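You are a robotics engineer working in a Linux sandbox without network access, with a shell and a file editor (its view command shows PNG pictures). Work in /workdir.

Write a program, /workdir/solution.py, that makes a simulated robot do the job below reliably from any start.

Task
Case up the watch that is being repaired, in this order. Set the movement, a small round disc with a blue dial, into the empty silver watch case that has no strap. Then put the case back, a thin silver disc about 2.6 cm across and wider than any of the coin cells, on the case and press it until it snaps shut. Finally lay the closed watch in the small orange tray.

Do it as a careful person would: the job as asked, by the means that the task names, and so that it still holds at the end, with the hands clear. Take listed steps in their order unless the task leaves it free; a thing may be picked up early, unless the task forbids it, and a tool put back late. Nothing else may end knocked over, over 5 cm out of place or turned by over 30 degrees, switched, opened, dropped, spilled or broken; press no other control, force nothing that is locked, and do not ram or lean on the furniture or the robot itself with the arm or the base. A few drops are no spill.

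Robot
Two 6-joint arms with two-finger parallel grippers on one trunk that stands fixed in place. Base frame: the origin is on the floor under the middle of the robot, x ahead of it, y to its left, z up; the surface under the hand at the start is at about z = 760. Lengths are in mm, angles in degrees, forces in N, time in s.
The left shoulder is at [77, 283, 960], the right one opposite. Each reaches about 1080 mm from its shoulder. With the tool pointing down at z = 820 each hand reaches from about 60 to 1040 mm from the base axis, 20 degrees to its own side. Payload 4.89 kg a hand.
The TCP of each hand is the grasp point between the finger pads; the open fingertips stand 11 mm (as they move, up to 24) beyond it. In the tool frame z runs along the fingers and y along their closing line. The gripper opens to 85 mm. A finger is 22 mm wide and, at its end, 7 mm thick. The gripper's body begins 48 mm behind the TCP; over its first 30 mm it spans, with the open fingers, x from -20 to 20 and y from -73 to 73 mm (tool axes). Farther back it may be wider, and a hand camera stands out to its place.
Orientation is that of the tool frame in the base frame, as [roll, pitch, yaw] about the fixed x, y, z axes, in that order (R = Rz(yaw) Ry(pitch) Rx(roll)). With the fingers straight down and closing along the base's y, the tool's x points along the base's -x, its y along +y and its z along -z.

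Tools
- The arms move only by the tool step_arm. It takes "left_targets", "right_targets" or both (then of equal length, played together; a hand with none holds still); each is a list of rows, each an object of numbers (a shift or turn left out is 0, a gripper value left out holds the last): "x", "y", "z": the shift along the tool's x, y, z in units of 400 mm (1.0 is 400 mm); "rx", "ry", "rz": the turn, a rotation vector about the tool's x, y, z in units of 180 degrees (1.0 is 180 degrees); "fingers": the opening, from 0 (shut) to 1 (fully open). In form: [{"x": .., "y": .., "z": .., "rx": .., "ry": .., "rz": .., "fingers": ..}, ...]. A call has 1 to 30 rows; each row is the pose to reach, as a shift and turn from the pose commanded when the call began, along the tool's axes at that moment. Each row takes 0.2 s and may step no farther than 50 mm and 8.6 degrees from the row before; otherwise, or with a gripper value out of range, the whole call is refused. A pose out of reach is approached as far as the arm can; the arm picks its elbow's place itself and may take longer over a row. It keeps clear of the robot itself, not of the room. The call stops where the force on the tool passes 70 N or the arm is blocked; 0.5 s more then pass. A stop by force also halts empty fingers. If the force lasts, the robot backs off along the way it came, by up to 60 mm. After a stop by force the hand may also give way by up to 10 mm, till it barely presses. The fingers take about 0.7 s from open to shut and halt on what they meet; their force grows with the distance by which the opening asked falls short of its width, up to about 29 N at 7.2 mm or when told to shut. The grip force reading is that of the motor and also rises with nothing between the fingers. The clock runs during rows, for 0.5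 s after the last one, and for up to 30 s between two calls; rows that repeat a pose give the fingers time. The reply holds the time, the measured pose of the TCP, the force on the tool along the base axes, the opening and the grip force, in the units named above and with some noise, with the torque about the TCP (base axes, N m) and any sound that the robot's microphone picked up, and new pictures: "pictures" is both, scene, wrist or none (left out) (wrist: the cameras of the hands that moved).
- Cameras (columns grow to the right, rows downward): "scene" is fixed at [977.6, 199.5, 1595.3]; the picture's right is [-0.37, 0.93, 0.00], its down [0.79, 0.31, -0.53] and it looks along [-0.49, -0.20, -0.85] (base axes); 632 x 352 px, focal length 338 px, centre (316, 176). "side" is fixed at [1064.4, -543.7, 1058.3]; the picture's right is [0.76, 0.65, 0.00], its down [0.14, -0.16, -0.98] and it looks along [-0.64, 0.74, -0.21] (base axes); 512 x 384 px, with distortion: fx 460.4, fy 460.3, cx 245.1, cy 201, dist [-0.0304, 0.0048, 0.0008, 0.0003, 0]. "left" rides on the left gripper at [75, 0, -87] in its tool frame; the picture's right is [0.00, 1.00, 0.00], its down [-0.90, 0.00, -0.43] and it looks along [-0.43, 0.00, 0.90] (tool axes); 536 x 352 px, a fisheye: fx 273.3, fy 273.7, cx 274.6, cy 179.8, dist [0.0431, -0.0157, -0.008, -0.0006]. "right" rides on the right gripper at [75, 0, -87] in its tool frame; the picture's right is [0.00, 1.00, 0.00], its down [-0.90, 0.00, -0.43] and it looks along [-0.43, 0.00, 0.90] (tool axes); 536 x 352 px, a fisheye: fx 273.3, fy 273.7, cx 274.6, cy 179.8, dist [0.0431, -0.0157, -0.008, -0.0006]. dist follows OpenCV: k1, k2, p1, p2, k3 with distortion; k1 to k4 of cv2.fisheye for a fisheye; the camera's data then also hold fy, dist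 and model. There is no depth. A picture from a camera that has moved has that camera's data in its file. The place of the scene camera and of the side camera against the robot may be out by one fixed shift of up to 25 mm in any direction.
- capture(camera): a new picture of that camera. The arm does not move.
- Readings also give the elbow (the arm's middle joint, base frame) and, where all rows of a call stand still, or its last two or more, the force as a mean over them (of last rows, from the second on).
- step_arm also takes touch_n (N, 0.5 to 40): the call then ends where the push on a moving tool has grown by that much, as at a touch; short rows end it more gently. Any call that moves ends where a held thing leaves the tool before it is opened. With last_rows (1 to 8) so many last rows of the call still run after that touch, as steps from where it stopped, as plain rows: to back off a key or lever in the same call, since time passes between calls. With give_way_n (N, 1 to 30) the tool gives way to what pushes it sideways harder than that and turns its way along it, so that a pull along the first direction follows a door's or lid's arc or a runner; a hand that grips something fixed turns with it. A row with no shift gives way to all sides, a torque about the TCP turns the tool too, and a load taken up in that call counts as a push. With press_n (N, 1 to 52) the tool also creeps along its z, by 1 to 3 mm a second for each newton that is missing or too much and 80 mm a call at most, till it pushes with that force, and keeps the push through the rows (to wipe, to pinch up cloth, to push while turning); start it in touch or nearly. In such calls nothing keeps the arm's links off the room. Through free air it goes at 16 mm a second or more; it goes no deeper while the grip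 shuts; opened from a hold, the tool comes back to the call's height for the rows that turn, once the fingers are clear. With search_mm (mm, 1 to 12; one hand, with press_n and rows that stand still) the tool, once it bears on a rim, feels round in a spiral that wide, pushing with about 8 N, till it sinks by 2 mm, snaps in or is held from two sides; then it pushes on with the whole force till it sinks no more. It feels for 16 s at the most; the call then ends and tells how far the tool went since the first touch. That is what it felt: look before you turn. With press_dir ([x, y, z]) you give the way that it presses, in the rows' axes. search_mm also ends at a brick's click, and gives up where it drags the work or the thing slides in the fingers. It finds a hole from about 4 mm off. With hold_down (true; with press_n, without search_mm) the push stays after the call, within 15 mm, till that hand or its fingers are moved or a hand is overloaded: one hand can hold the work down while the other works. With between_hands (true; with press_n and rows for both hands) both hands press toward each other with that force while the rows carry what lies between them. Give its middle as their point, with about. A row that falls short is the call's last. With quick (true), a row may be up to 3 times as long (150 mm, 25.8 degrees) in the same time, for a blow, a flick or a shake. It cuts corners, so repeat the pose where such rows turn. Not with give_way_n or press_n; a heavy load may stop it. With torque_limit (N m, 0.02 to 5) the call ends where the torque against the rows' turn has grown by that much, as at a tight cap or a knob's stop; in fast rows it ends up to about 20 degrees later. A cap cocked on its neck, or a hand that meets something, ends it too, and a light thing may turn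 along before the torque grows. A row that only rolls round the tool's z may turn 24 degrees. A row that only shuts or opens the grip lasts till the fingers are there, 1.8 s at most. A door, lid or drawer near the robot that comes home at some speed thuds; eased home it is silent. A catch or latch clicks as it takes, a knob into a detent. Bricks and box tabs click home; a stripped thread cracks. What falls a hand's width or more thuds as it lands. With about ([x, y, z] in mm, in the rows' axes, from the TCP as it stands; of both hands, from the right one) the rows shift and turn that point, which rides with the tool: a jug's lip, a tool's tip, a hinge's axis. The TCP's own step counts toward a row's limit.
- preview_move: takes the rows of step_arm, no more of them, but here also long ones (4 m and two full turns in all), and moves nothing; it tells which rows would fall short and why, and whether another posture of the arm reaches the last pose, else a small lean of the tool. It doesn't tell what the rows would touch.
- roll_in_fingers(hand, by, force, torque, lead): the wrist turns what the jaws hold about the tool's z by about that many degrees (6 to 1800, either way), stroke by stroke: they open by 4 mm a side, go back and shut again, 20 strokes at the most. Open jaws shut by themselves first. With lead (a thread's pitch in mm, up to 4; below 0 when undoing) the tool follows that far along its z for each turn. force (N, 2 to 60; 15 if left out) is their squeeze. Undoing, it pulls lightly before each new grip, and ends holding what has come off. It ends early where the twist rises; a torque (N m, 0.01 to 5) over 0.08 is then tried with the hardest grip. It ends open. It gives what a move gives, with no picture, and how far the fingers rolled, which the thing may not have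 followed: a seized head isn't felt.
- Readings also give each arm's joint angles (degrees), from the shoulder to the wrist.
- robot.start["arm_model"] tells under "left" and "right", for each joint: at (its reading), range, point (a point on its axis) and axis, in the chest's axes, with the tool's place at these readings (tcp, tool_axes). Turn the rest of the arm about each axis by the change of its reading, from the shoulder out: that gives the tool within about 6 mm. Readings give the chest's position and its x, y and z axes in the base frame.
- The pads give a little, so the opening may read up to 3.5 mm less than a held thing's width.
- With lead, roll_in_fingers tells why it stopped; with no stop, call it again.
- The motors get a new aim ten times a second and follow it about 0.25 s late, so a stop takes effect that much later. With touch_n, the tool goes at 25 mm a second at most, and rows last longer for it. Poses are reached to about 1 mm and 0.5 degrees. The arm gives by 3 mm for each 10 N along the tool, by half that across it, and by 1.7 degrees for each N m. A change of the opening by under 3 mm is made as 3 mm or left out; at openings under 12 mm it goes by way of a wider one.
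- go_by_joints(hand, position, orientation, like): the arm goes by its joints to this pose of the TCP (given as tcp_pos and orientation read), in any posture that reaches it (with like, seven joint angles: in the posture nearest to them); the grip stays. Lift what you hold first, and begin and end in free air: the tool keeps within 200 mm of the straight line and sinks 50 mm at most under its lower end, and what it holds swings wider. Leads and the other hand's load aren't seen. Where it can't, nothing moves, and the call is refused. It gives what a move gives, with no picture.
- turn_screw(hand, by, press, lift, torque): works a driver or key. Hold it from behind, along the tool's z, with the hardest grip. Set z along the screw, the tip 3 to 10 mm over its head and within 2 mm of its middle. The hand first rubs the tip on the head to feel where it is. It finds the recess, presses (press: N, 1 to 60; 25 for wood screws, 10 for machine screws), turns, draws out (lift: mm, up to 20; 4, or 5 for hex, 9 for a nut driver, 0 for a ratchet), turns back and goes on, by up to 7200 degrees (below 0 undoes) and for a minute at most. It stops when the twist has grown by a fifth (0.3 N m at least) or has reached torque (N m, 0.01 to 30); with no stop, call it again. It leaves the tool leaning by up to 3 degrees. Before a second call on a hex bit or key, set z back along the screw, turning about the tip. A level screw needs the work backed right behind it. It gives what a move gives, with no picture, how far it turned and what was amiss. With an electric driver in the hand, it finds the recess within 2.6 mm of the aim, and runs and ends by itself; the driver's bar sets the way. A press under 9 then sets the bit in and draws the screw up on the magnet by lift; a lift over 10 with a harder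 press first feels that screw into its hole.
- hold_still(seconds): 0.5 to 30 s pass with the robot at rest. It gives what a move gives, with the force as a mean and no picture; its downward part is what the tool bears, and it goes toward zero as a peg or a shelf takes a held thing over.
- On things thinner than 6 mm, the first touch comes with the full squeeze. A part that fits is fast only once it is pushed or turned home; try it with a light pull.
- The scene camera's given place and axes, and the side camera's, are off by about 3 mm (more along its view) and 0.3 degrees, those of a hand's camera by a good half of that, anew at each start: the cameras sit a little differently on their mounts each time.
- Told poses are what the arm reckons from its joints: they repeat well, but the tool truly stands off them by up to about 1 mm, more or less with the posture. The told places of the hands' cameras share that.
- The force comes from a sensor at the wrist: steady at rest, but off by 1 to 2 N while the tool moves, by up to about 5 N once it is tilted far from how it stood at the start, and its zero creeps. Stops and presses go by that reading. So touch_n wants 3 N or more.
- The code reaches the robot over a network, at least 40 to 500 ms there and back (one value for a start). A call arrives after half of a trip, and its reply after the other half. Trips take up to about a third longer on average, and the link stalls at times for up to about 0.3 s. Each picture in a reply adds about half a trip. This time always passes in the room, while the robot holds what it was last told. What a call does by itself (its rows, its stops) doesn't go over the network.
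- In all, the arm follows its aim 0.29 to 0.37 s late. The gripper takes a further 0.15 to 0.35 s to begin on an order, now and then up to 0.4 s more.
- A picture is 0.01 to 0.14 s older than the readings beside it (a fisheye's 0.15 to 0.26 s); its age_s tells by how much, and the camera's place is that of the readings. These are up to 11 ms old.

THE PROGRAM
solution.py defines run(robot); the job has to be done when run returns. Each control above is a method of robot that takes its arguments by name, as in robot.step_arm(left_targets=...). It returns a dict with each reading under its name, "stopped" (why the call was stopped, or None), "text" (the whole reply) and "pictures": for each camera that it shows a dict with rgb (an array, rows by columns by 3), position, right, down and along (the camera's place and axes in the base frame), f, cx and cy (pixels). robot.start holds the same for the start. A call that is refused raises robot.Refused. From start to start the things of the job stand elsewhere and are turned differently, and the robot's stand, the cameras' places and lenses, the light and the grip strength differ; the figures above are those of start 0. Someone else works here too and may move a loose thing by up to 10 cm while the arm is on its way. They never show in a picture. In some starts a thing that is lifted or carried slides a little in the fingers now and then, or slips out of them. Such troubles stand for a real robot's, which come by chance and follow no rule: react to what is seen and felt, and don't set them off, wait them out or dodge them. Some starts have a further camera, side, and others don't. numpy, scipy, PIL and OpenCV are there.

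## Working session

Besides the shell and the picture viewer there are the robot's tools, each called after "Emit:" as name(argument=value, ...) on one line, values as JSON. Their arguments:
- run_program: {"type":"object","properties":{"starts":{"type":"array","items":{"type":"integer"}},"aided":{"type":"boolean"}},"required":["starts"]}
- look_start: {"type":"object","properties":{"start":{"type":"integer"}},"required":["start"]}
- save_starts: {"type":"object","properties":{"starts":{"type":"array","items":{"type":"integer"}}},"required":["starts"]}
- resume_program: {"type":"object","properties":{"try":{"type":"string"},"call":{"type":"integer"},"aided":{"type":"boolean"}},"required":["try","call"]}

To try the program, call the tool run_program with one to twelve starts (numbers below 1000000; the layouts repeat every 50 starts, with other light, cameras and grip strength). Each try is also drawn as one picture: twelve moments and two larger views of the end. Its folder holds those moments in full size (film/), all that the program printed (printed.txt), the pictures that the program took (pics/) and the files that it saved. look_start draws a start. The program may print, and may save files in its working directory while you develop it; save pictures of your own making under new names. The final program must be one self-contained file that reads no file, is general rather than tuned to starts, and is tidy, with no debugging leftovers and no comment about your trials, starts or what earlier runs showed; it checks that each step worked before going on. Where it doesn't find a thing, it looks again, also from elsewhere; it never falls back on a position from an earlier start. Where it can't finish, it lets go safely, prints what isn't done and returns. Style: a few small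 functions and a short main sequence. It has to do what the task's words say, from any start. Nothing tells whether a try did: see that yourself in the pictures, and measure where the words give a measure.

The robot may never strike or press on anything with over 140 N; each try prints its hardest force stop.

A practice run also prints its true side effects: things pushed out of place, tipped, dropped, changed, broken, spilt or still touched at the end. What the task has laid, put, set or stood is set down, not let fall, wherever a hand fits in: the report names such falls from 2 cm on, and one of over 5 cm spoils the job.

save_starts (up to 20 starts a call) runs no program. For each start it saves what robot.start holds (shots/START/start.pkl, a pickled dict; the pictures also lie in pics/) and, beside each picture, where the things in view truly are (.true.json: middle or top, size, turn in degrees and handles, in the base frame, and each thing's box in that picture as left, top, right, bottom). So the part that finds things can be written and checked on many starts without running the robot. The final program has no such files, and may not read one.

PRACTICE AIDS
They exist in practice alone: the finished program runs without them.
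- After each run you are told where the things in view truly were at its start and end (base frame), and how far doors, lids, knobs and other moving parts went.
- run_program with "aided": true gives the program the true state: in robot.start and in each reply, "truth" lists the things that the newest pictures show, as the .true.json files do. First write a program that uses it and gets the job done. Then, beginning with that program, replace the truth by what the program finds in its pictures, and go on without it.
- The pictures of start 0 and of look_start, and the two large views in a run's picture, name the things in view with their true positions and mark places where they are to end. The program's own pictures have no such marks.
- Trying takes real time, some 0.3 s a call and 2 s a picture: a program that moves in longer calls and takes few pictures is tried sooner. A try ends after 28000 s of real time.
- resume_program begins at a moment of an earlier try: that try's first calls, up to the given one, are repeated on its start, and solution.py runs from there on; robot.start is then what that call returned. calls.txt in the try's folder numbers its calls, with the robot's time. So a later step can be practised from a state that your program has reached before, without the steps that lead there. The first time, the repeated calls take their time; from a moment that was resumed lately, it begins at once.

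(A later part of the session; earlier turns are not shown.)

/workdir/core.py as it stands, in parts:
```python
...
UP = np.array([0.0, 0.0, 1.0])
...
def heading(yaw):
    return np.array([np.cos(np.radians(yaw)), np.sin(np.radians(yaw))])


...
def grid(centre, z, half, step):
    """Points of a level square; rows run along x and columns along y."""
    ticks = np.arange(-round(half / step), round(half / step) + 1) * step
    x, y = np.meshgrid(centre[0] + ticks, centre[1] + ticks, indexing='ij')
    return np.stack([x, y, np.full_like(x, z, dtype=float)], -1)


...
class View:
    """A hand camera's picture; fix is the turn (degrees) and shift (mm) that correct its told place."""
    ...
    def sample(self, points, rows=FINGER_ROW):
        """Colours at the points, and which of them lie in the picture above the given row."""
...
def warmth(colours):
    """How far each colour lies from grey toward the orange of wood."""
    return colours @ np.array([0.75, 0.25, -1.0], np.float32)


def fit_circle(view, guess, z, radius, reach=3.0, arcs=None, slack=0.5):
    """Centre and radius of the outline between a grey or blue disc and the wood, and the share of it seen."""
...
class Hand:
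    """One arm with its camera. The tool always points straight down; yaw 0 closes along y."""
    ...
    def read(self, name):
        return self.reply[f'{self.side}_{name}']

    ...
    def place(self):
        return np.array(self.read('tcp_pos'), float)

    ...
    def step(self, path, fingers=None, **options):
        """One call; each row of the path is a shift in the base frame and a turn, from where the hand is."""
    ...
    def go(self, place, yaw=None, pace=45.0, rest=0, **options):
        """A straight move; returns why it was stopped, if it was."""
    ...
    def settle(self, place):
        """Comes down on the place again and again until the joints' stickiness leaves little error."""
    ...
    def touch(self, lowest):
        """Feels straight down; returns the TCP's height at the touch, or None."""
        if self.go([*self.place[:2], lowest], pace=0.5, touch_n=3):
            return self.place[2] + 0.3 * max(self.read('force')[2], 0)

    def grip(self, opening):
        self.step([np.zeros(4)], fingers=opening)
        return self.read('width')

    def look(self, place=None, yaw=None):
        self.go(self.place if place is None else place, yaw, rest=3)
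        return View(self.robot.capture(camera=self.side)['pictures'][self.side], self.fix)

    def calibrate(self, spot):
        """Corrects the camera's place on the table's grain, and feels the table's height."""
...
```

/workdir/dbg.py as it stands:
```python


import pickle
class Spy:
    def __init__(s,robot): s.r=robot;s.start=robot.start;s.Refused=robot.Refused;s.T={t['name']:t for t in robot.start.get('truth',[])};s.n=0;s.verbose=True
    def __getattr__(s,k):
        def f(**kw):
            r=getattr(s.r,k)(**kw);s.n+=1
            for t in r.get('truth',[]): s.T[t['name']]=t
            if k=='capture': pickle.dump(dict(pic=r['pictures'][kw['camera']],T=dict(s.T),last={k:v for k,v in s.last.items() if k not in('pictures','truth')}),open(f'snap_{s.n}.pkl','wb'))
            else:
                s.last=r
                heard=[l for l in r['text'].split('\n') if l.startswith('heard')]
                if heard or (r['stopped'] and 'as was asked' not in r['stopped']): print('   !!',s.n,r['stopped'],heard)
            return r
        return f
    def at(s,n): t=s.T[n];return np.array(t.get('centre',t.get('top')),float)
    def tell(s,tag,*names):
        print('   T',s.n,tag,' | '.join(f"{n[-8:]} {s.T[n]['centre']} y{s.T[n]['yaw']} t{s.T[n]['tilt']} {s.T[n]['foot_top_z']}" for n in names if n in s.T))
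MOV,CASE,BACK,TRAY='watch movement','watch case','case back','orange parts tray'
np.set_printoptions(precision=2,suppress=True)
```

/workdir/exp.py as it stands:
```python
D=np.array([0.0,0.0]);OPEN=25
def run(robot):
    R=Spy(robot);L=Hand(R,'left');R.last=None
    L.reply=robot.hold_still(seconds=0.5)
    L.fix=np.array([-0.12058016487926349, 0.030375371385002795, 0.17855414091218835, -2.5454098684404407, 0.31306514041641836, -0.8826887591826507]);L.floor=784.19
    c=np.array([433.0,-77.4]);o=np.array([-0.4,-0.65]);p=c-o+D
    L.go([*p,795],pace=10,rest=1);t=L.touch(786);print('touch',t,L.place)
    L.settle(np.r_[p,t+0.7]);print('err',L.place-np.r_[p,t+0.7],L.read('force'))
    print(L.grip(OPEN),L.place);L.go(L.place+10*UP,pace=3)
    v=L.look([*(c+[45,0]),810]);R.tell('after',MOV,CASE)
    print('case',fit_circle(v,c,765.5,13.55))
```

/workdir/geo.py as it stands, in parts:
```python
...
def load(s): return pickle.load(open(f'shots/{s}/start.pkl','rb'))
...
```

Emit:
resume_program(try="015_start3", call=40, aided=true)

```text
start 3: the program ran to its end; ended at 100 s after 11 calls; force stops 0; side effects: none; picture: runs/016_start3/film.png
truly, at the start (base frame, mm): watch movement middle [817.0, 59.0, 762.0], turned 90.0 degrees; watch case well top [433.0, -77.0, 763.0], turned -32.0 degrees; watch case middle [433.0, -77.0, 763.0], turned 46.0 degrees; orange parts tray top [413.0, 24.0, 763.0], turned -56.0 degrees; lid middle [515.0, -425.0, 970.0], turned 90.0 degrees; stopped watch middle [520.0, 280.0, 765.0], turned 176.0 degrees; blue watch short strap middle [518.0, 227.0, 762.0], turned to -0.0 degrees (shut -100.0, open 35.0); eyeglass loupe middle [550.0, -250.0, 776.0], turned 90.0 degrees; blue watch long strap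 middle [526.0, 344.0, 762.0], turned to -0.1 degrees (shut -100.0, open 35.0); water bottle middle [515.0, -425.0, 866.0], turned 90.0 degrees; movement holder middle [525.0, -185.0, 765.0], turned 90.0 degrees; press lever middle [739.0, 216.0, 850.0], turned to 0.0 degrees (shut -59.0, open 7.0); case back middle [365.0, 170.0, 771.0], turned 90.0 degrees; tape roll middle [683.0, -148.0, 784.0], turned 90.0 degrees; cell box lid middle [656.0, 166.0, 781.0], turned to -0.0 degrees (shut 0.0, open 150.0); black cap middle [365.0, 170.0, 765.0], turned 90.0 degrees
truly, at the end (base frame, mm): watch movement middle [433.0, -77.0, 765.0], turned 120.0 degrees; watch case well top [433.0, -77.0, 763.0], turned -32.0 degrees; watch case middle [433.0, -77.0, 763.0], turned 46.0 degrees; orange parts tray top [413.0, 24.0, 763.0], turned -56.0 degrees; bar box lid middle [529.0, 0.0, 777.0], turned to -0.0 degrees (shut 0.0, open 170.0); black watch short strap middle [567.0, -92.0, 762.0], turned to 0.6 degrees (shut -100.0, open 35.0); spring bar box middle [528.0, 0.0, 768.0], turned 90.0 degrees; movement holder middle [525.0, -185.0, 765.0], turned 90.0 degrees; parts tray middle [413.0, 24.0, 769.0], turned -60.0 degrees; long spring bar middle [533.0, 35.0, 765.0], turned 130.0 degrees; long spring bar middle [544.0, 35.0, 765.0], turned 116.0 degrees; black chronograph middle [624.0, -81.0, 766.0], turned 99.0 degrees; eyeglass loupe middle [550.0, -250.0, 776.0], turned 90.0 degrees; strap buckle middle [666.0, -20.0, 764.0], turned 100.0 degrees; bracelet watch middle [670.0, 15.0, 773.0], turned 28.0 degrees; black watch head middle [635.0, 56.0, 766.0], turned 120.0 degrees
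truly, parts that move: blue watch short strap turns from -100 (shut) to 35 (open) degrees: -0 at the start, -0 to -0 on the way, -0 at the end; blue watch long strap turns from -100 (shut) to 35 (open) degrees: -0.1 at the start, -0.1 to -0.1 on the way, -0.1 at the end; press lever turns from -59 (shut) to 7 (open) degrees: 0 at the start, 0 to 0 on the way, 0 at the end; cell box lid turns from 0 (shut) to 150 (open) degrees: -0 at the start, -0 to -0 on the way, -0 at the end; black watch short strap turns from -100 (shut) to 35 (open) degrees: 0.6 at the start, 0.6 to 0.6 on the way, 0.6 at the end; press ram slides from -14 (shut) to 2 (open) mm: 0 at the start, 0 to 0 on the way, 0 at the end; tester arm turns from 0 (shut) to 36 (open) degrees: -0 at the start, -0 to -0 on the way, -0 at the end; cleaner cover turns from 0 (shut) to 100 (open) degrees: -0 at the start, -0 to -0 on the way, -0 at the end
touch 791.4499999999999 [433.4 -76.5 791.3]
err [ 0.   -0.05 -0.25] [0.1, 0.4, 0.2]
24.4 [433.3 -76.8 791.9]
   T 10 after movement [433.0, -77.0, 765.0] y120.0 t0 [763.0, 768.0] | tch case [433.0, -77.0, 763.0] y46.0 t0 [760.0, 767.0]
case (array([433.69, -77.19]), np.float64(12.92190037202238), np.float64(0.8333333333333334))
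```

```bash
cd /workdir && sed -i 's/^D=np.array(\[0.0,0.0\])/D=np.array([0.0,0.6])/' exp.py && cat core.py dbg.py exp.py > solution.py
```

```text
(no output)
```

Emit:
resume_program(try="015_start3", call=40, aided=true)

```text
start 3: the program ran to its end; ended at 98 s after 10 calls; force stops 0; side effects: none; picture: runs/017_start3/film.png
truly, at the start (base frame, mm): watch movement middle [817.0, 59.0, 762.0], turned 90.0 degrees; watch case well top [433.0, -77.0, 763.0], turned -32.0 degrees; watch case middle [433.0, -77.0, 763.0], turned 46.0 degrees; orange parts tray top [413.0, 24.0, 763.0], turned -56.0 degrees; lid middle [515.0, -425.0, 970.0], turned 90.0 degrees; stopped watch middle [520.0, 280.0, 765.0], turned 176.0 degrees; blue watch short strap middle [518.0, 227.0, 762.0], turned to -0.0 degrees (shut -100.0, open 35.0); eyeglass loupe middle [550.0, -250.0, 776.0], turned 90.0 degrees; blue watch long strap middle [526.0, 344.0, 762.0], turned to -0.1 degrees (shut -100.0, open 35.0); water bottle middle [515.0, -425.0, 866.0], turned 90.0 degrees; movement holder middle [525.0, -185.0, 765.0], turned 90.0 degrees; press lever middle [739.0, 216.0, 850.0], turned to 0.0 degrees (shut -59.0, open 7.0); case back middle [365.0, 170.0, 771.0], turned 90.0 degrees; tape roll middle [683.0, -148.0, 784.0], turned 90.0 degrees; cell box lid middle [656.0, 166.0, 781.0], turned to -0.0 degrees (shut 0.0, open 150.0); black cap middle [365.0, 170.0, 765.0], turned 90.0 degrees
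truly, at the end (base frame, mm): watch movement middle [433.0, -77.0, 765.0], turned 121.0 degrees; watch case well top [433.0, -77.0, 763.0], turned -32.0 degrees; watch case middle [433.0, -77.0, 763.0], turned 46.0 degrees; orange parts tray top [413.0, 24.0, 763.0], turned -56.0 degrees; bar box lid middle [529.0, 0.0, 777.0], turned to -0.0 degrees (shut 0.0, open 170.0); black watch short strap middle [567.0, -92.0, 762.0], turned to 0.6 degrees (shut -100.0, open 35.0); spring bar box middle [528.0, 0.0, 768.0], turned 90.0 degrees; movement holder middle [525.0, -185.0, 765.0], turned 90.0 degrees; parts tray middle [413.0, 24.0, 769.0], turned -60.0 degrees; long spring bar middle [533.0, 35.0, 765.0], turned 130.0 degrees; long spring bar middle [544.0, 35.0, 765.0], turned 116.0 degrees; black chronograph middle [624.0, -81.0, 766.0], turned 99.0 degrees; eyeglass loupe middle [550.0, -250.0, 776.0], turned 90.0 degrees; strap buckle middle [666.0, -20.0, 764.0], turned 100.0 degrees; bracelet watch middle [670.0, 15.0, 773.0], turned 28.0 degrees; black watch head middle [635.0, 56.0, 766.0], turned 120.0 degrees
truly, parts that move: blue watch short strap turns from -100 (shut) to 35 (open) degrees: -0 at the start, -0 to -0 on the way, -0 at the end; blue watch long strap turns from -100 (shut) to 35 (open) degrees: -0.1 at the start, -0.1 to -0.1 on the way, -0.1 at the end; press lever turns from -59 (shut) to 7 (open) degrees: 0 at the start, 0 to 0 on the way, 0 at the end; cell box lid turns from 0 (shut) to 150 (open) degrees: -0 at the start, -0 to -0 on the way, -0 at the end; bar box lid turns from 0 (shut) to 170 (open) degrees: -0 at the start, -0 to -0 on the way, -0 at the end; black watch short strap turns from -100 (shut) to 35 (open) degrees: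 0.6 at the start, 0.6 to 0.6 on the way, 0.6 at the end
touch 791.4799999999999 [433.6 -76.  791.3]
err [0.2  0.15 0.02] [0.3, 0.0, -0.4]
24.4 [433.6 -76.  792.2]
   T 9 after movement [433.0, -77.0, 765.0] y121.0 t8 [761.0, 769.0] | tch case [433.0, -77.0, 763.0] y46.0 t0 [760.0, 767.0]
case (array([433.16, -77.15]), np.float64(13.55), np.float64(0.8777777777777778))
```

```bash
cd /workdir && sed -i 's/^D=np.array(\[0.0,0.6\])/D=np.array([-0.6,0.0])/' exp.py && cat core.py dbg.py exp.py > solution.py
```

```text
(no output)
```

Emit:
resume_program(try="015_start3", call=40, aided=true)

```text
start 3: the program ran to its end; ended at 95 s after 9 calls; force stops 0; side effects: none; picture: runs/018_start3/film.png
truly, at the start (base frame, mm): watch movement middle [817.0, 59.0, 762.0], turned 90.0 degrees; watch case well top [433.0, -77.0, 763.0], turned -32.0 degrees; watch case middle [433.0, -77.0, 763.0], turned 46.0 degrees; orange parts tray top [413.0, 24.0, 763.0], turned -56.0 degrees; lid middle [515.0, -425.0, 970.0], turned 90.0 degrees; stopped watch middle [520.0, 280.0, 765.0], turned 176.0 degrees; blue watch short strap middle [518.0, 227.0, 762.0], turned to -0.0 degrees (shut -100.0, open 35.0); eyeglass loupe middle [550.0, -250.0, 776.0], turned 90.0 degrees; blue watch long strap middle [526.0, 344.0, 762.0], turned to -0.1 degrees (shut -100.0, open 35.0); water bottle middle [515.0, -425.0, 866.0], turned 90.0 degrees; movement holder middle [525.0, -185.0, 765.0], turned 90.0 degrees; press lever middle [739.0, 216.0, 850.0], turned to 0.0 degrees (shut -59.0, open 7.0); case back middle [365.0, 170.0, 771.0], turned 90.0 degrees; tape roll middle [683.0, -148.0, 784.0], turned 90.0 degrees; cell box lid middle [656.0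, 166.0, 781.0], turned to -0.0 degrees (shut 0.0, open 150.0); black cap middle [365.0, 170.0, 765.0], turned 90.0 degrees
truly, at the end (base frame, mm): watch movement middle [433.0, -77.0, 765.0], turned 119.0 degrees; watch case well top [433.0, -77.0, 763.0], turned -32.0 degrees; watch case middle [433.0, -77.0, 763.0], turned 46.0 degrees; orange parts tray top [413.0, 24.0, 763.0], turned -56.0 degrees; bar box lid middle [529.0, 0.0, 777.0], turned to -0.0 degrees (shut 0.0, open 170.0); black watch short strap middle [567.0, -92.0, 762.0], turned to 0.6 degrees (shut -100.0, open 35.0); spring bar box middle [528.0, 0.0, 768.0], turned 90.0 degrees; movement holder middle [525.0, -185.0, 765.0], turned 90.0 degrees; parts tray middle [413.0, 24.0, 769.0], turned -60.0 degrees; long spring bar middle [533.0, 35.0, 765.0], turned 130.0 degrees; long spring bar middle [544.0, 35.0, 765.0], turned 116.0 degrees; black chronograph middle [624.0, -81.0, 766.0], turned 99.0 degrees; eyeglass loupe middle [550.0, -250.0, 776.0], turned 90.0 degrees; strap buckle middle [666.0, -20.0, 764.0], turned 100.0 degrees; bracelet watch middle [670.0, 15.0, 773.0], turned 28.0 degrees; black watch head middle [635.0, 56.0, 766.0], turned 120.0 degrees
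truly, parts that move: blue watch short strap turns from -100 (shut) to 35 (open) degrees: -0 at the start, -0 to -0 on the way, -0 at the end; blue watch long strap turns from -100 (shut) to 35 (open) degrees: -0.1 at the start, -0.1 to -0.1 on the way, -0.1 at the end; press lever turns from -59 (shut) to 7 (open) degrees: 0 at the start, 0 to 0 on the way, 0 at the end; cell box lid turns from 0 (shut) to 150 (open) degrees: -0 at the start, -0 to -0 on the way, -0 at the end; bar box lid turns from 0 (shut) to 170 (open) degrees: -0 at the start, -0 to -0 on the way, -0 at the end; black watch short strap turns from -100 (shut) to 35 (open) degrees: 0.6 at the start, 0.6 to 0.6 on the way, 0.6 at the end
touch 791.4499999999999 [433.4 -76.4 791.3]
err [-0.2  -0.05 -0.15] [0.0, -0.2, 0.3]
24.4 [432.6 -76.9 792.1]
   T 8 after movement [433.0, -77.0, 765.0] y119.0 t9 [761.0, 770.0] | tch case [433.0, -77.0, 763.0] y46.0 t0 [760.0, 767.0]
case (array([433.03, -77.07]), np.float64(13.55), np.float64(0.8555555555555555))
```

```bash
cd /workdir && cat > t5.py <<'E'
from core import *
import pickle,glob
fix=np.array([-0.12058016487926349, 0.030375371385002795, 0.17855414091218835, -2.5454098684404407, 0.31306514041641836, -0.8826887591826507])
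ims=[];ws=[]
fs=[glob.glob(f'runs/{r}_start3/snap_*.pkl')[0] for r in('016','017','018')]+['runs/015_start3/snap_36.pkl','runs/015_start3/snap_40.pkl']
for f in fs:
    v=View(pickle.load(open(f,'rb'))['pic'],fix)
    im,ok=v.sample(grid([433,-77.3],766,17,0.1),352);ims.append(np.clip(im,0,255).astype(np.uint8)[::-1,::-1,::-1].copy())
    w=warmth(im);ws.append(cv2.cvtColor(np.clip(w*1.5+100,0,255).astype(np.uint8)[::-1,::-1].copy(),cv2.COLOR_GRAY2BGR))
    for r in (10.65,13.55): cv2.circle(ws[-1],(170,170),int(r*10),(0,255,255),1)
    print(fit_circle(v,[433,-77.3],766,10.65),fit_circle(v,[433,-77.3],765.5,13.55,slack=0.1))
cv2.imwrite('v/a.png',np.vstack([np.hstack(ims),np.hstack(ws)]))
E
python t5.py
```

```text
(array([432.44199934, -77.44496266]), np.float64(10.811427829962087), np.float64(1.0)) (array([433.0369948 , -77.38397674]), np.float64(13.334173178936826), np.float64(0.9555555555555556))
(array([432.93471344, -77.01685643]), np.float64(10.90617518803667), np.float64(0.9111111111111111)) (array([433.16921654, -77.17628159]), np.float64(13.467364060490079), np.float64(0.9))
(array([432.36547129, -76.87970106]), np.float64(10.741325402154132), np.float64(0.9444444444444444)) (array([433.11565649, -77.02389545]), np.float64(13.461245976673077), np.float64(0.8666666666666667))
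(array([434.52578288, -77.25267343]), np.float64(12.071953914076149), np.float64(0.5111111111111111)) (array([432.82858073, -77.48578949]), np.float64(13.548038698550089), np.float64(0.8333333333333334))
(array([435.25966996, -77.61155118]), np.float64(11.823779067077158), np.float64(0.4666666666666667)) (array([433.07102092, -77.33014744]), np.float64(13.688233927378938), np.float64(0.7111111111111111))
```

View /workdir/v/a.png

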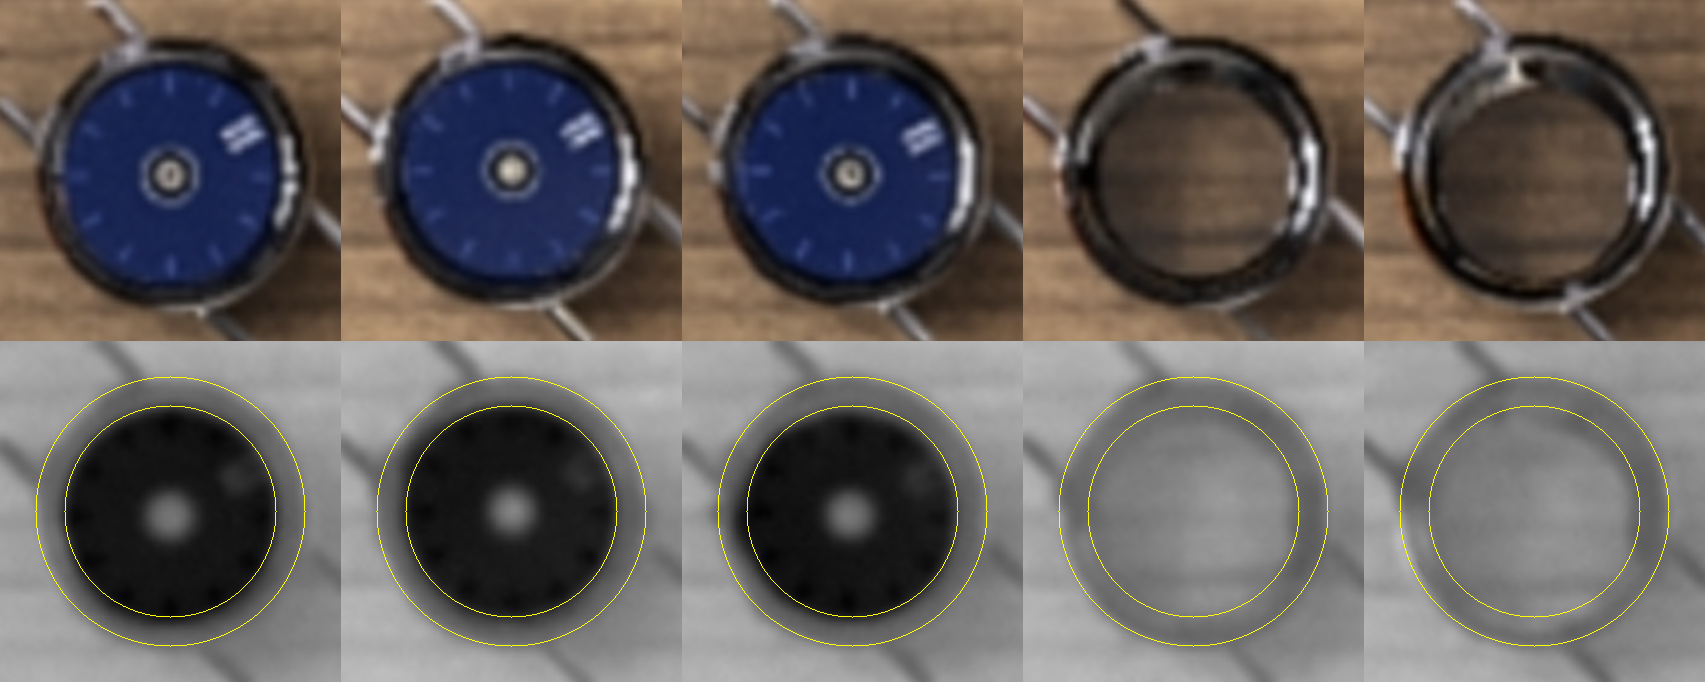

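```bash
cd /workdir && tail -3 runs/016_start3/calls.txt runs/018_start3/calls.txt; cat > exp.py <<'E'
D=np.array([0.0,0.0])
def measure(h,guess,z,r,yaw,off,height,**k):
    v=h.look([*(guess[:2]+off*heading(yaw)),height],yaw)
    c,rr,sh=fit_circle(v,guess,z,r,reach=4,**k);print('measured',c,round(rr,2),round(sh,2));return c,v
def run(robot):
    R=Spy(robot);L=Hand(R,'left');R.last=None
    L.reply=robot.hold_still(seconds=0.5)
    L.fix=np.array([-0.12058016487926349, 0.030375371385002795, 0.17855414091218835, -2.5454098684404407, 0.31306514041641836, -0.8826887591826507]);L.floor=784.19
    L.go(L.place+40*UP);L.grip(34);L.go([365,170,850]);L.look();b=R.at(BACK)
    b,v=measure(L,b,770.5,13.25,0,40,815)
    L.go([*b,800],pace=10);L.settle(np.r_[b,L.floor+6.3]);print('w',L.grip(0),L.place,L.read('force'));grasp=L.place
    L.go(L.place+10*UP,pace=3);L.go([*L.place[:2],825]);c=R.at(CASE);yaw=46
    L.go([*c[:2],825],yaw)
    for off,z in ((45,815),(38,803)):
        c,v=measure(L,c,765.5,13.55,yaw,off,z,slack=0.1);R.tell('c',BACK,CASE)
        zz=L.place[2]-grasp[2]+770.5
        p,rr,sh=fit_circle(v,L.place,zz,13.25,arcs=yaw);o=p-L.place[:2];print('  in hand',o,round(rr,2),round(sh,2))
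    p=c-o+D
    L.go([*p,796],pace=10,rest=1);t=L.touch(786);print('touch',t,L.place)
    L.settle(np.r_[p,t+0.7]);print('err',L.place-np.r_[p,t+0.7],L.read('force'))
    print(L.grip(30),L.place);L.go(L.place+10*UP,pace=3)
    L.grip(0);c,v=measure(L,c,766.5,13.55,yaw,45,810);R.tell('after',MOV,CASE,BACK)
    L.go([*p,800],pace=10);L.settle(np.r_[p,797]);t=L.touch(786);print('touch',t,L.place,R.n)
    for n in (15,25,30,35,40,45,50):
        L.step([np.zeros(4)]*6,press_n=n);print(n,L.place,L.read('force'))
        if 'snap' in L.reply['text']: break
    L.go(L.place+40*UP,pace=10);print(L.place)
    c,v=measure(L,c,766.5,13.55,yaw,45,810);R.tell('after',MOV,CASE,BACK)
    L.go([*c,800],pace=10,rest=2);t=L.touch(786);print('touch',t,L.place,R.n);L.go(L.place+15*UP,pace=10)
E
cat core.py dbg.py exp.py > solution.py
```

```text
tail: option used in invalid context -- 3
```

```bash
cd /workdir && tail -n 3 runs/016_start3/calls.txt; tail -n 2 runs/018_start3/calls.txt
```

```text
49 97.3 s step_arm
50 99.5 s step_arm
51 100.0 s capture
48 94.2 s step_arm
49 94.6 s capture
```

Emit:
resume_program(try="016_start3", call=51, aided=true)

```text
start 3: the program ran to its end; ended at 215 s after 55 calls; force stops 0; side effects: none; picture: runs/019_start3/film.png
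truly, at the start (base frame, mm): watch movement middle [817.0, 59.0, 762.0], turned 90.0 degrees; watch case well top [433.0, -77.0, 763.0], turned -32.0 degrees; watch case middle [433.0, -77.0, 763.0], turned 46.0 degrees; orange parts tray top [413.0, 24.0, 763.0], turned -56.0 degrees; lid middle [515.0, -425.0, 970.0], turned 90.0 degrees; stopped watch middle [520.0, 280.0, 765.0], turned 176.0 degrees; blue watch short strap middle [518.0, 227.0, 762.0], turned to -0.0 degrees (shut -100.0, open 35.0); eyeglass loupe middle [550.0, -250.0, 776.0], turned 90.0 degrees; blue watch long strap middle [526.0, 344.0, 762.0], turned to -0.1 degrees (shut -100.0, open 35.0); water bottle middle [515.0, -425.0, 866.0], turned 90.0 degrees; movement holder middle [525.0, -185.0, 765.0], turned 90.0 degrees; press lever middle [739.0, 216.0, 850.0], turned to 0.0 degrees (shut -59.0, open 7.0); case back middle [365.0, 170.0, 771.0], turned 90.0 degrees; tape roll middle [683.0, -148.0, 784.0], turned 90.0 degrees; cell box lid middle [656.0, 166.0, 781.0], turned to -0.0 degrees (shut 0.0, open 150.0); black cap middle [365.0, 170.0, 765.0], turned 90.0 degrees
truly, at the end (base frame, mm): watch movement middle [433.0, -77.0, 765.0], turned 119.0 degrees; watch case well top [433.0, -77.0, 763.0], turned -32.0 degrees; watch case middle [433.0, -77.0, 763.0], turned 46.0 degrees; orange parts tray top [413.0, 24.0, 763.0], turned -56.0 degrees; case back middle [433.0, -77.0, 768.0], turned 136.0 degrees; parts tray middle [413.0, 24.0, 769.0], turned -60.0 degrees; bar box lid middle [529.0, 0.0, 777.0], turned to -0.0 degrees (shut 0.0, open 170.0); spring bar box middle [528.0, 0.0, 768.0], turned 90.0 degrees; black watch short strap middle [567.0, -92.0, 762.0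], turned to 0.6 degrees (shut -100.0, open 35.0); movement holder middle [525.0, -185.0, 765.0], turned 90.0 degrees; black chronograph middle [624.0, -81.0, 766.0], turned 99.0 degrees; eyeglass loupe middle [550.0, -250.0, 776.0], turned 90.0 degrees; strap buckle middle [666.0, -20.0, 764.0], turned 100.0 degrees; black watch head middle [635.0, 56.0, 766.0], turned 120.0 degrees; bracelet watch middle [670.0, 15.0, 773.0], turned 28.0 degrees; black cap middle [365.0, 170.0, 765.0], turned 90.0 degrees
truly, parts that move: blue watch short strap turns from -100 (shut) to 35 (open) degrees: -0 at the start, -0 to -0 on the way, -0 at the end; blue watch long strap turns from -100 (shut) to 35 (open) degrees: -0.1 at the start, -0.1 to -0.1 on the way, -0.1 at the end; press lever turns from -59 (shut) to 7 (open) degrees: 0 at the start, 0 to 0 on the way, 0 at the end; cell box lid turns from 0 (shut) to 150 (open) degrees: -0 at the start, -0 to -0 on the way, -0 at the end; bar box lid turns from 0 (shut) to 170 (open) degrees: -0 at the start, -0 to -0 on the way, -0 at the end; black watch short strap turns from -100 (shut) to 35 (open) degrees: 0.6 at the start, 0.6 to 0.6 on the way, 0.6 at the end
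measured [364.68 169.68] 13.2 0.86
w 25.6 [364.7 169.4 790.4] [0.4, 0.4, 0.8]
measured [432.86 -77.12] 13.52 0.96
   T 20 c ase back [464.0, -43.0, 795.0] y136.0 t0 [794.0, 795.0] | tch case [433.0, -77.0, 763.0] y46.0 t0 [760.0, 767.0]
  in hand [-0.39  0.46] 13.26 1.0
measured [432.71 -77.21] 13.48 0.97
   T 22 c ase back [459.0, -49.0, 783.0] y136.0 t0 [782.0, 784.0] | tch case [433.0, -77.0, 763.0] y46.0 t0 [760.0, 767.0]
  in hand [-0.47  0.3 ] 13.16 0.94
touch 790.9100000000001 [433.5 -77.6 790.7]
err [ 0.02 -0.1   0.39] [0.5, -0.2, 0.3]
30.0 [433.2 -77.6 792. ]
measured [433.13 -77.27] 13.77 0.83
   T 33 after movement [433.0, -77.0, 765.0] y120.0 t8 [761.0, 769.0] | tch case [433.0, -77.0, 763.0] y46.0 t0 [760.0, 767.0] | ase back [433.0, -77.0, 769.0] y136.0 t0 [768.0, 769.0]
touch 793.59 [433.2 -77.8 793.5] 42
15 [433.7 -78.3 793. ] [-2.2, 1.1, 16.2]
25 [434.1 -78.7 792.8] [-3.4, 2.4, 24.7]
30 [434.3 -79.3 792.7] [-2.0, 2.6, 29.3]
35 [434.9 -79.9 792.8] [-3.3, 3.8, 36.6]
40 [435.2 -80.2 792.8] [-1.3, 1.7, 39.6]
   !! 48 None ['heard: snap']
45 [435.4 -80.4 792.3] [-2.5, 1.4, 45.4]
[432.9 -77.6 811.9]
measured [432.81 -77.79] 13.72 0.78
   T 51 after movement [433.0, -77.0, 765.0] y119.0 t6 [760.0, 769.0] | tch case [433.0, -77.0, 763.0] y46.0 t0 [760.0, 767.0] | ase back [433.0, -77.0, 768.0] y136.0 t0 [767.0, 768.0]
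touch 792.75 [433.1 -77.8 792.3] 53
```

Emit:
resume_program(try="018_start3", call=49, aided=true)

```text
start 3: the program ran to its end; ended at 233 s after 64 calls; force stops 0; side effects: none; picture: runs/020_start3/film.png
truly, at the start (base frame, mm): watch movement middle [817.0, 59.0, 762.0], turned 90.0 degrees; watch case well top [433.0, -77.0, 763.0], turned -32.0 degrees; watch case middle [433.0, -77.0, 763.0], turned 46.0 degrees; orange parts tray top [413.0, 24.0, 763.0], turned -56.0 degrees; lid middle [515.0, -425.0, 970.0], turned 90.0 degrees; stopped watch middle [520.0, 280.0, 765.0], turned 176.0 degrees; blue watch short strap middle [518.0, 227.0, 762.0], turned to -0.0 degrees (shut -100.0, open 35.0); eyeglass loupe middle [550.0, -250.0, 776.0], turned 90.0 degrees; blue watch long strap middle [526.0, 344.0, 762.0], turned to -0.1 degrees (shut -100.0, open 35.0); water bottle middle [515.0, -425.0, 866.0], turned 90.0 degrees; movement holder middle [525.0, -185.0, 765.0], turned 90.0 degrees; press lever middle [739.0, 216.0, 850.0], turned to 0.0 degrees (shut -59.0, open 7.0); case back middle [365.0, 170.0, 771.0], turned 90.0 degrees; tape roll middle [683.0, -148.0, 784.0], turned 90.0 degrees; cell box lid middle [656.0, 166.0, 781.0], turned to -0.0 degrees (shut 0.0, open 150.0); black cap middle [365.0, 170.0, 765.0], turned 90.0 degrees
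truly, at the end (base frame, mm): watch movement middle [433.0, -77.0, 764.0], turned 135.0 degrees; watch case well top [433.0, -77.0, 763.0], turned -30.0 degrees; watch case middle [433.0, -77.0, 763.0], turned 48.0 degrees; orange parts tray top [413.0, 24.0, 763.0], turned -56.0 degrees; case back middle [433.0, -77.0, 768.0], turned 136.0 degrees; parts tray middle [413.0, 24.0, 769.0], turned -60.0 degrees; bar box lid middle [529.0, 0.0, 777.0], turned to -0.0 degrees (shut 0.0, open 170.0); spring bar box middle [528.0, 0.0, 768.0], turned 90.0 degrees; black watch short strap middle [567.0, -92.0, 762.0], turned to 0.6 degrees (shut -100.0, open 35.0); movement holder middle [525.0, -185.0, 765.0], turned 90.0 degrees; black chronograph middle [624.0, -81.0, 766.0], turned 99.0 degrees; eyeglass loupe middle [550.0, -250.0, 776.0], turned 90.0 degrees; strap buckle middle [666.0, -20.0, 764.0], turned 100.0 degrees; black watch head middle [635.0, 56.0, 766.0], turned 120.0 degrees; bracelet watch middle [670.0, 15.0, 773.0], turned 28.0 degrees; black cap middle [365.0, 170.0, 765.0], turned 90.0 degrees
truly, parts that move: blue watch short strap turns from -100 (shut) to 35 (open) degrees: -0 at the start, -0 to -0 on the way, -0 at the end; blue watch long strap turns from -100 (shut) to 35 (open) degrees: -0.1 at the start, -0.1 to -0.1 on the way, -0.1 at the end; press lever turns from -59 (shut) to 7 (open) degrees: 0 at the start, 0 to 0 on the way, 0 at the end; cell box lid turns from 0 (shut) to 150 (open) degrees: -0 at the start, -0 to -0 on the way, -0 at the end; bar box lid turns from 0 (shut) to 170 (open) degrees: -0 at the start, -0 to -0 on the way, -0 at the end; black watch short strap turns from -100 (shut) to 35 (open) degrees: 0.6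 at the start, 0.6 to 0.6 on the way, 0.6 at the end
measured [364.68 169.61] 13.3 0.8
w 25.6 [364.5 169.5 790.8] [-0.3, 0.3, 0.3]
measured [433.   -77.46] 13.48 0.93
   T 18 c ase back [465.0, -44.0, 795.0] y136.0 t0 [795.0, 796.0] | tch case [433.0, -77.0, 763.0] y46.0 t0 [760.0, 767.0]
  in hand [-0.38  0.57] 13.25 0.98
measured [433.01 -77.1 ] 13.45 0.9
   T 20 c ase back [459.0, -49.0, 783.0] y136.0 t0 [782.0, 784.0] | tch case [433.0, -77.0, 763.0] y46.0 t0 [760.0, 767.0]
  in hand [-0.64  0.54] 13.1 0.94
touch 791.13 [434.1 -78.  790.8]
err [ 0.05  0.04 -0.43] [0.1, 0.0, 0.2]
30.0 [433.7 -77.7 791.4]
measured [433.61 -77.07] 13.79 0.86
   T 34 after movement [434.0, -77.0, 765.0] y135.0 t8 [760.0, 770.0] | tch case [434.0, -77.0, 763.0] y48.0 t0 [760.0, 767.0] | ase back [434.0, -77.0, 769.0] y136.0 t0 [768.0, 769.0]
touch 793.9300000000001 [433.9 -77.6 793.6] 50
15 [434.3 -78.1 793.3] [0.6, 1.6, 13.8]
25 [434.7 -78.3 792.9] [-1.4, 3.3, 23.1]
30 [434.9 -78.7 792.8] [-1.4, 2.8, 31.4]
35 [435.2 -79.4 792.9] [-1.4, 2.9, 34.0]
40 [435.6 -79.7 792.8] [-1.5, 2.2, 40.2]
45 [436.  -80.2 792.7] [-1.9, 2.1, 44.6]
   !! 57 None ['heard: snap']
50 [436.  -80.2 792.2] [-4.9, 5.0, 53.1]
[433.4 -77.6 809.6]
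measured [432.87 -77.12] 13.71 0.79
   T 60 after movement [433.0, -77.0, 765.0] y135.0 t7 [761.0, 769.0] | tch case [433.0, -77.0, 763.0] y48.0 t0 [760.0, 767.0] | ase back [433.0, -77.0, 768.0] y136.0 t0 [767.0, 768.0]
touch 792.59 [433.6 -77.4 792.2] 62
```

```bash
cd /workdir
cat > exp.py <<'E'
def measure(h,guess,z,r,yaw,off,height,**k):
    v=h.look([*(guess[:2]+off*heading(yaw)),height],yaw)
    c,rr,sh=fit_circle(v,guess,z,r,reach=4,**k);print('measured',c,round(rr,2),round(sh,2));return c,v,sh
def wrap(a): return (a+90)%180-90
def run(robot):
    R=Spy(robot);L=Hand(R,'left');H=Hand(R,'right')
    for h in (L,H): h.go([*h.place[:2],1080])
    H.go([330,-680,1100])
    L.calibrate(np.array([300.,100]))
    def arrive(h,name,yawf,z,r,off,height,high,**k):
        for i in range(3):
            h.go([*h.place[:2],high]);p=R.at(name);h.look([*p[:2],high],yawf());p=R.at(name);yaw=yawf()
            h.go([*p[:2],high],yaw)
            c,v,sh=measure(h,p,z,r,yaw,off,height,**k)
            if np.linalg.norm(R.at(name)[:2]-p[:2])<2: return c,v,yaw
            print('MOVED',name,p,R.at(name))
    def pick(h,name,yawf,z,r,opening,rise,off,high,**k):
        h.grip(opening);c,v,yaw=arrive(h,name,yawf,z,r,off,812,high,**k)
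        h.go([*c,800],pace=10);h.go([*c,789],pace=5,rest=1);t=h.touch(779)
        if rise: h.go([*c,t+rise],pace=3,rest=2)
        w=h.grip(0);g=h.place;print('PICK',name,'touch',t,'w',w,g,h.read('grasp_force'))
        h.go(h.place+12*UP,pace=3);return g[2]-z
    def put(h,name,drop,r,opening,high):
        yawf=lambda: wrap(R.T[CASE]['yaw'])
        c,v,yaw=arrive(h,CASE,yawf,765.5,13.55,40,806,high,slack=0.1);R.tell('c',name,CASE)
        p,rr,sh=fit_circle(v,h.place,h.place[2]-drop,r,arcs=yaw,reach=5);o=p-h.place[:2];print('  in hand',o,round(rr,2),round(sh,2),h.read('width'))
        p=c-o;h.go([*p,796],pace=10,rest=1);t=h.touch(786);print('touch',t,h.place)
        h.settle(np.r_[p,t+0.7]);h.grip(opening);h.go(h.place+10*UP,pace=3)
        c,v,sh=measure(h,c,766,13.55,yaw,45,810,slack=0.1);R.tell('after',MOV,CASE,BACK);return c,o
    d=pick(L,MOV,lambda:-30,763,10.65,26,0,5,950);put(L,MOV,d,10.65,25,950)
    d=pick(L,BACK,lambda:0,770.5,13.25,34,7,40,840);c,o=put(L,BACK,d,13.25,30,830)
    L.grip(0);L.go([*c,800],pace=10,rest=2);t=L.touch(786);print('top',t)
    for i in range(20):
        L.step([[*(0.5*(c-L.place[:2])),-1.5,0]]*3)
        if 'snap' in L.reply['text'] or L.read('force')[2]>60 or L.reply['stopped']: break
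    print('PRESS',i,L.read('force'),L.place,c,'snap' in L.reply['text'])
    L.go(L.place+40*UP,pace=5);L.look();R.tell('pressed',MOV,CASE,BACK)
    h=L
    if R.at(TRAY)[1]<-100:
        L.go([*L.place[:2],1080]);L.go([330,680,1100],0);h=H;H.calibrate(np.array([300.,-100]))
    d=pick(h,CASE,lambda: wrap(R.T[CASE]['yaw']),766,13.55,38,2,40,840,slack=0.1)
    p=R.at(TRAY);h.go([*h.place[:2],830]);h.look([*p[:2],830],0 if abs(wrap(R.T[TRAY]['yaw']-90))<30 else np.clip(wrap(R.T[TRAY]['yaw']-90),-60,60));p=R.at(TRAY)
    h.go([*p[:2],830]);h.go([*p[:2],794],pace=5,touch_n=4);print('tray touch',h.touch(780),h.read('width'));h.go(h.place+0.3*UP);h.grip(32);h.go(h.place+50*UP,pace=5);h.look();R.tell('end',MOV,CASE,BACK);print(R.T[TRAY])
    h.go([*h.place[:2],1000])
E
cat core.py dbg.py exp.py > solution.py
```

```text
(no output)
```

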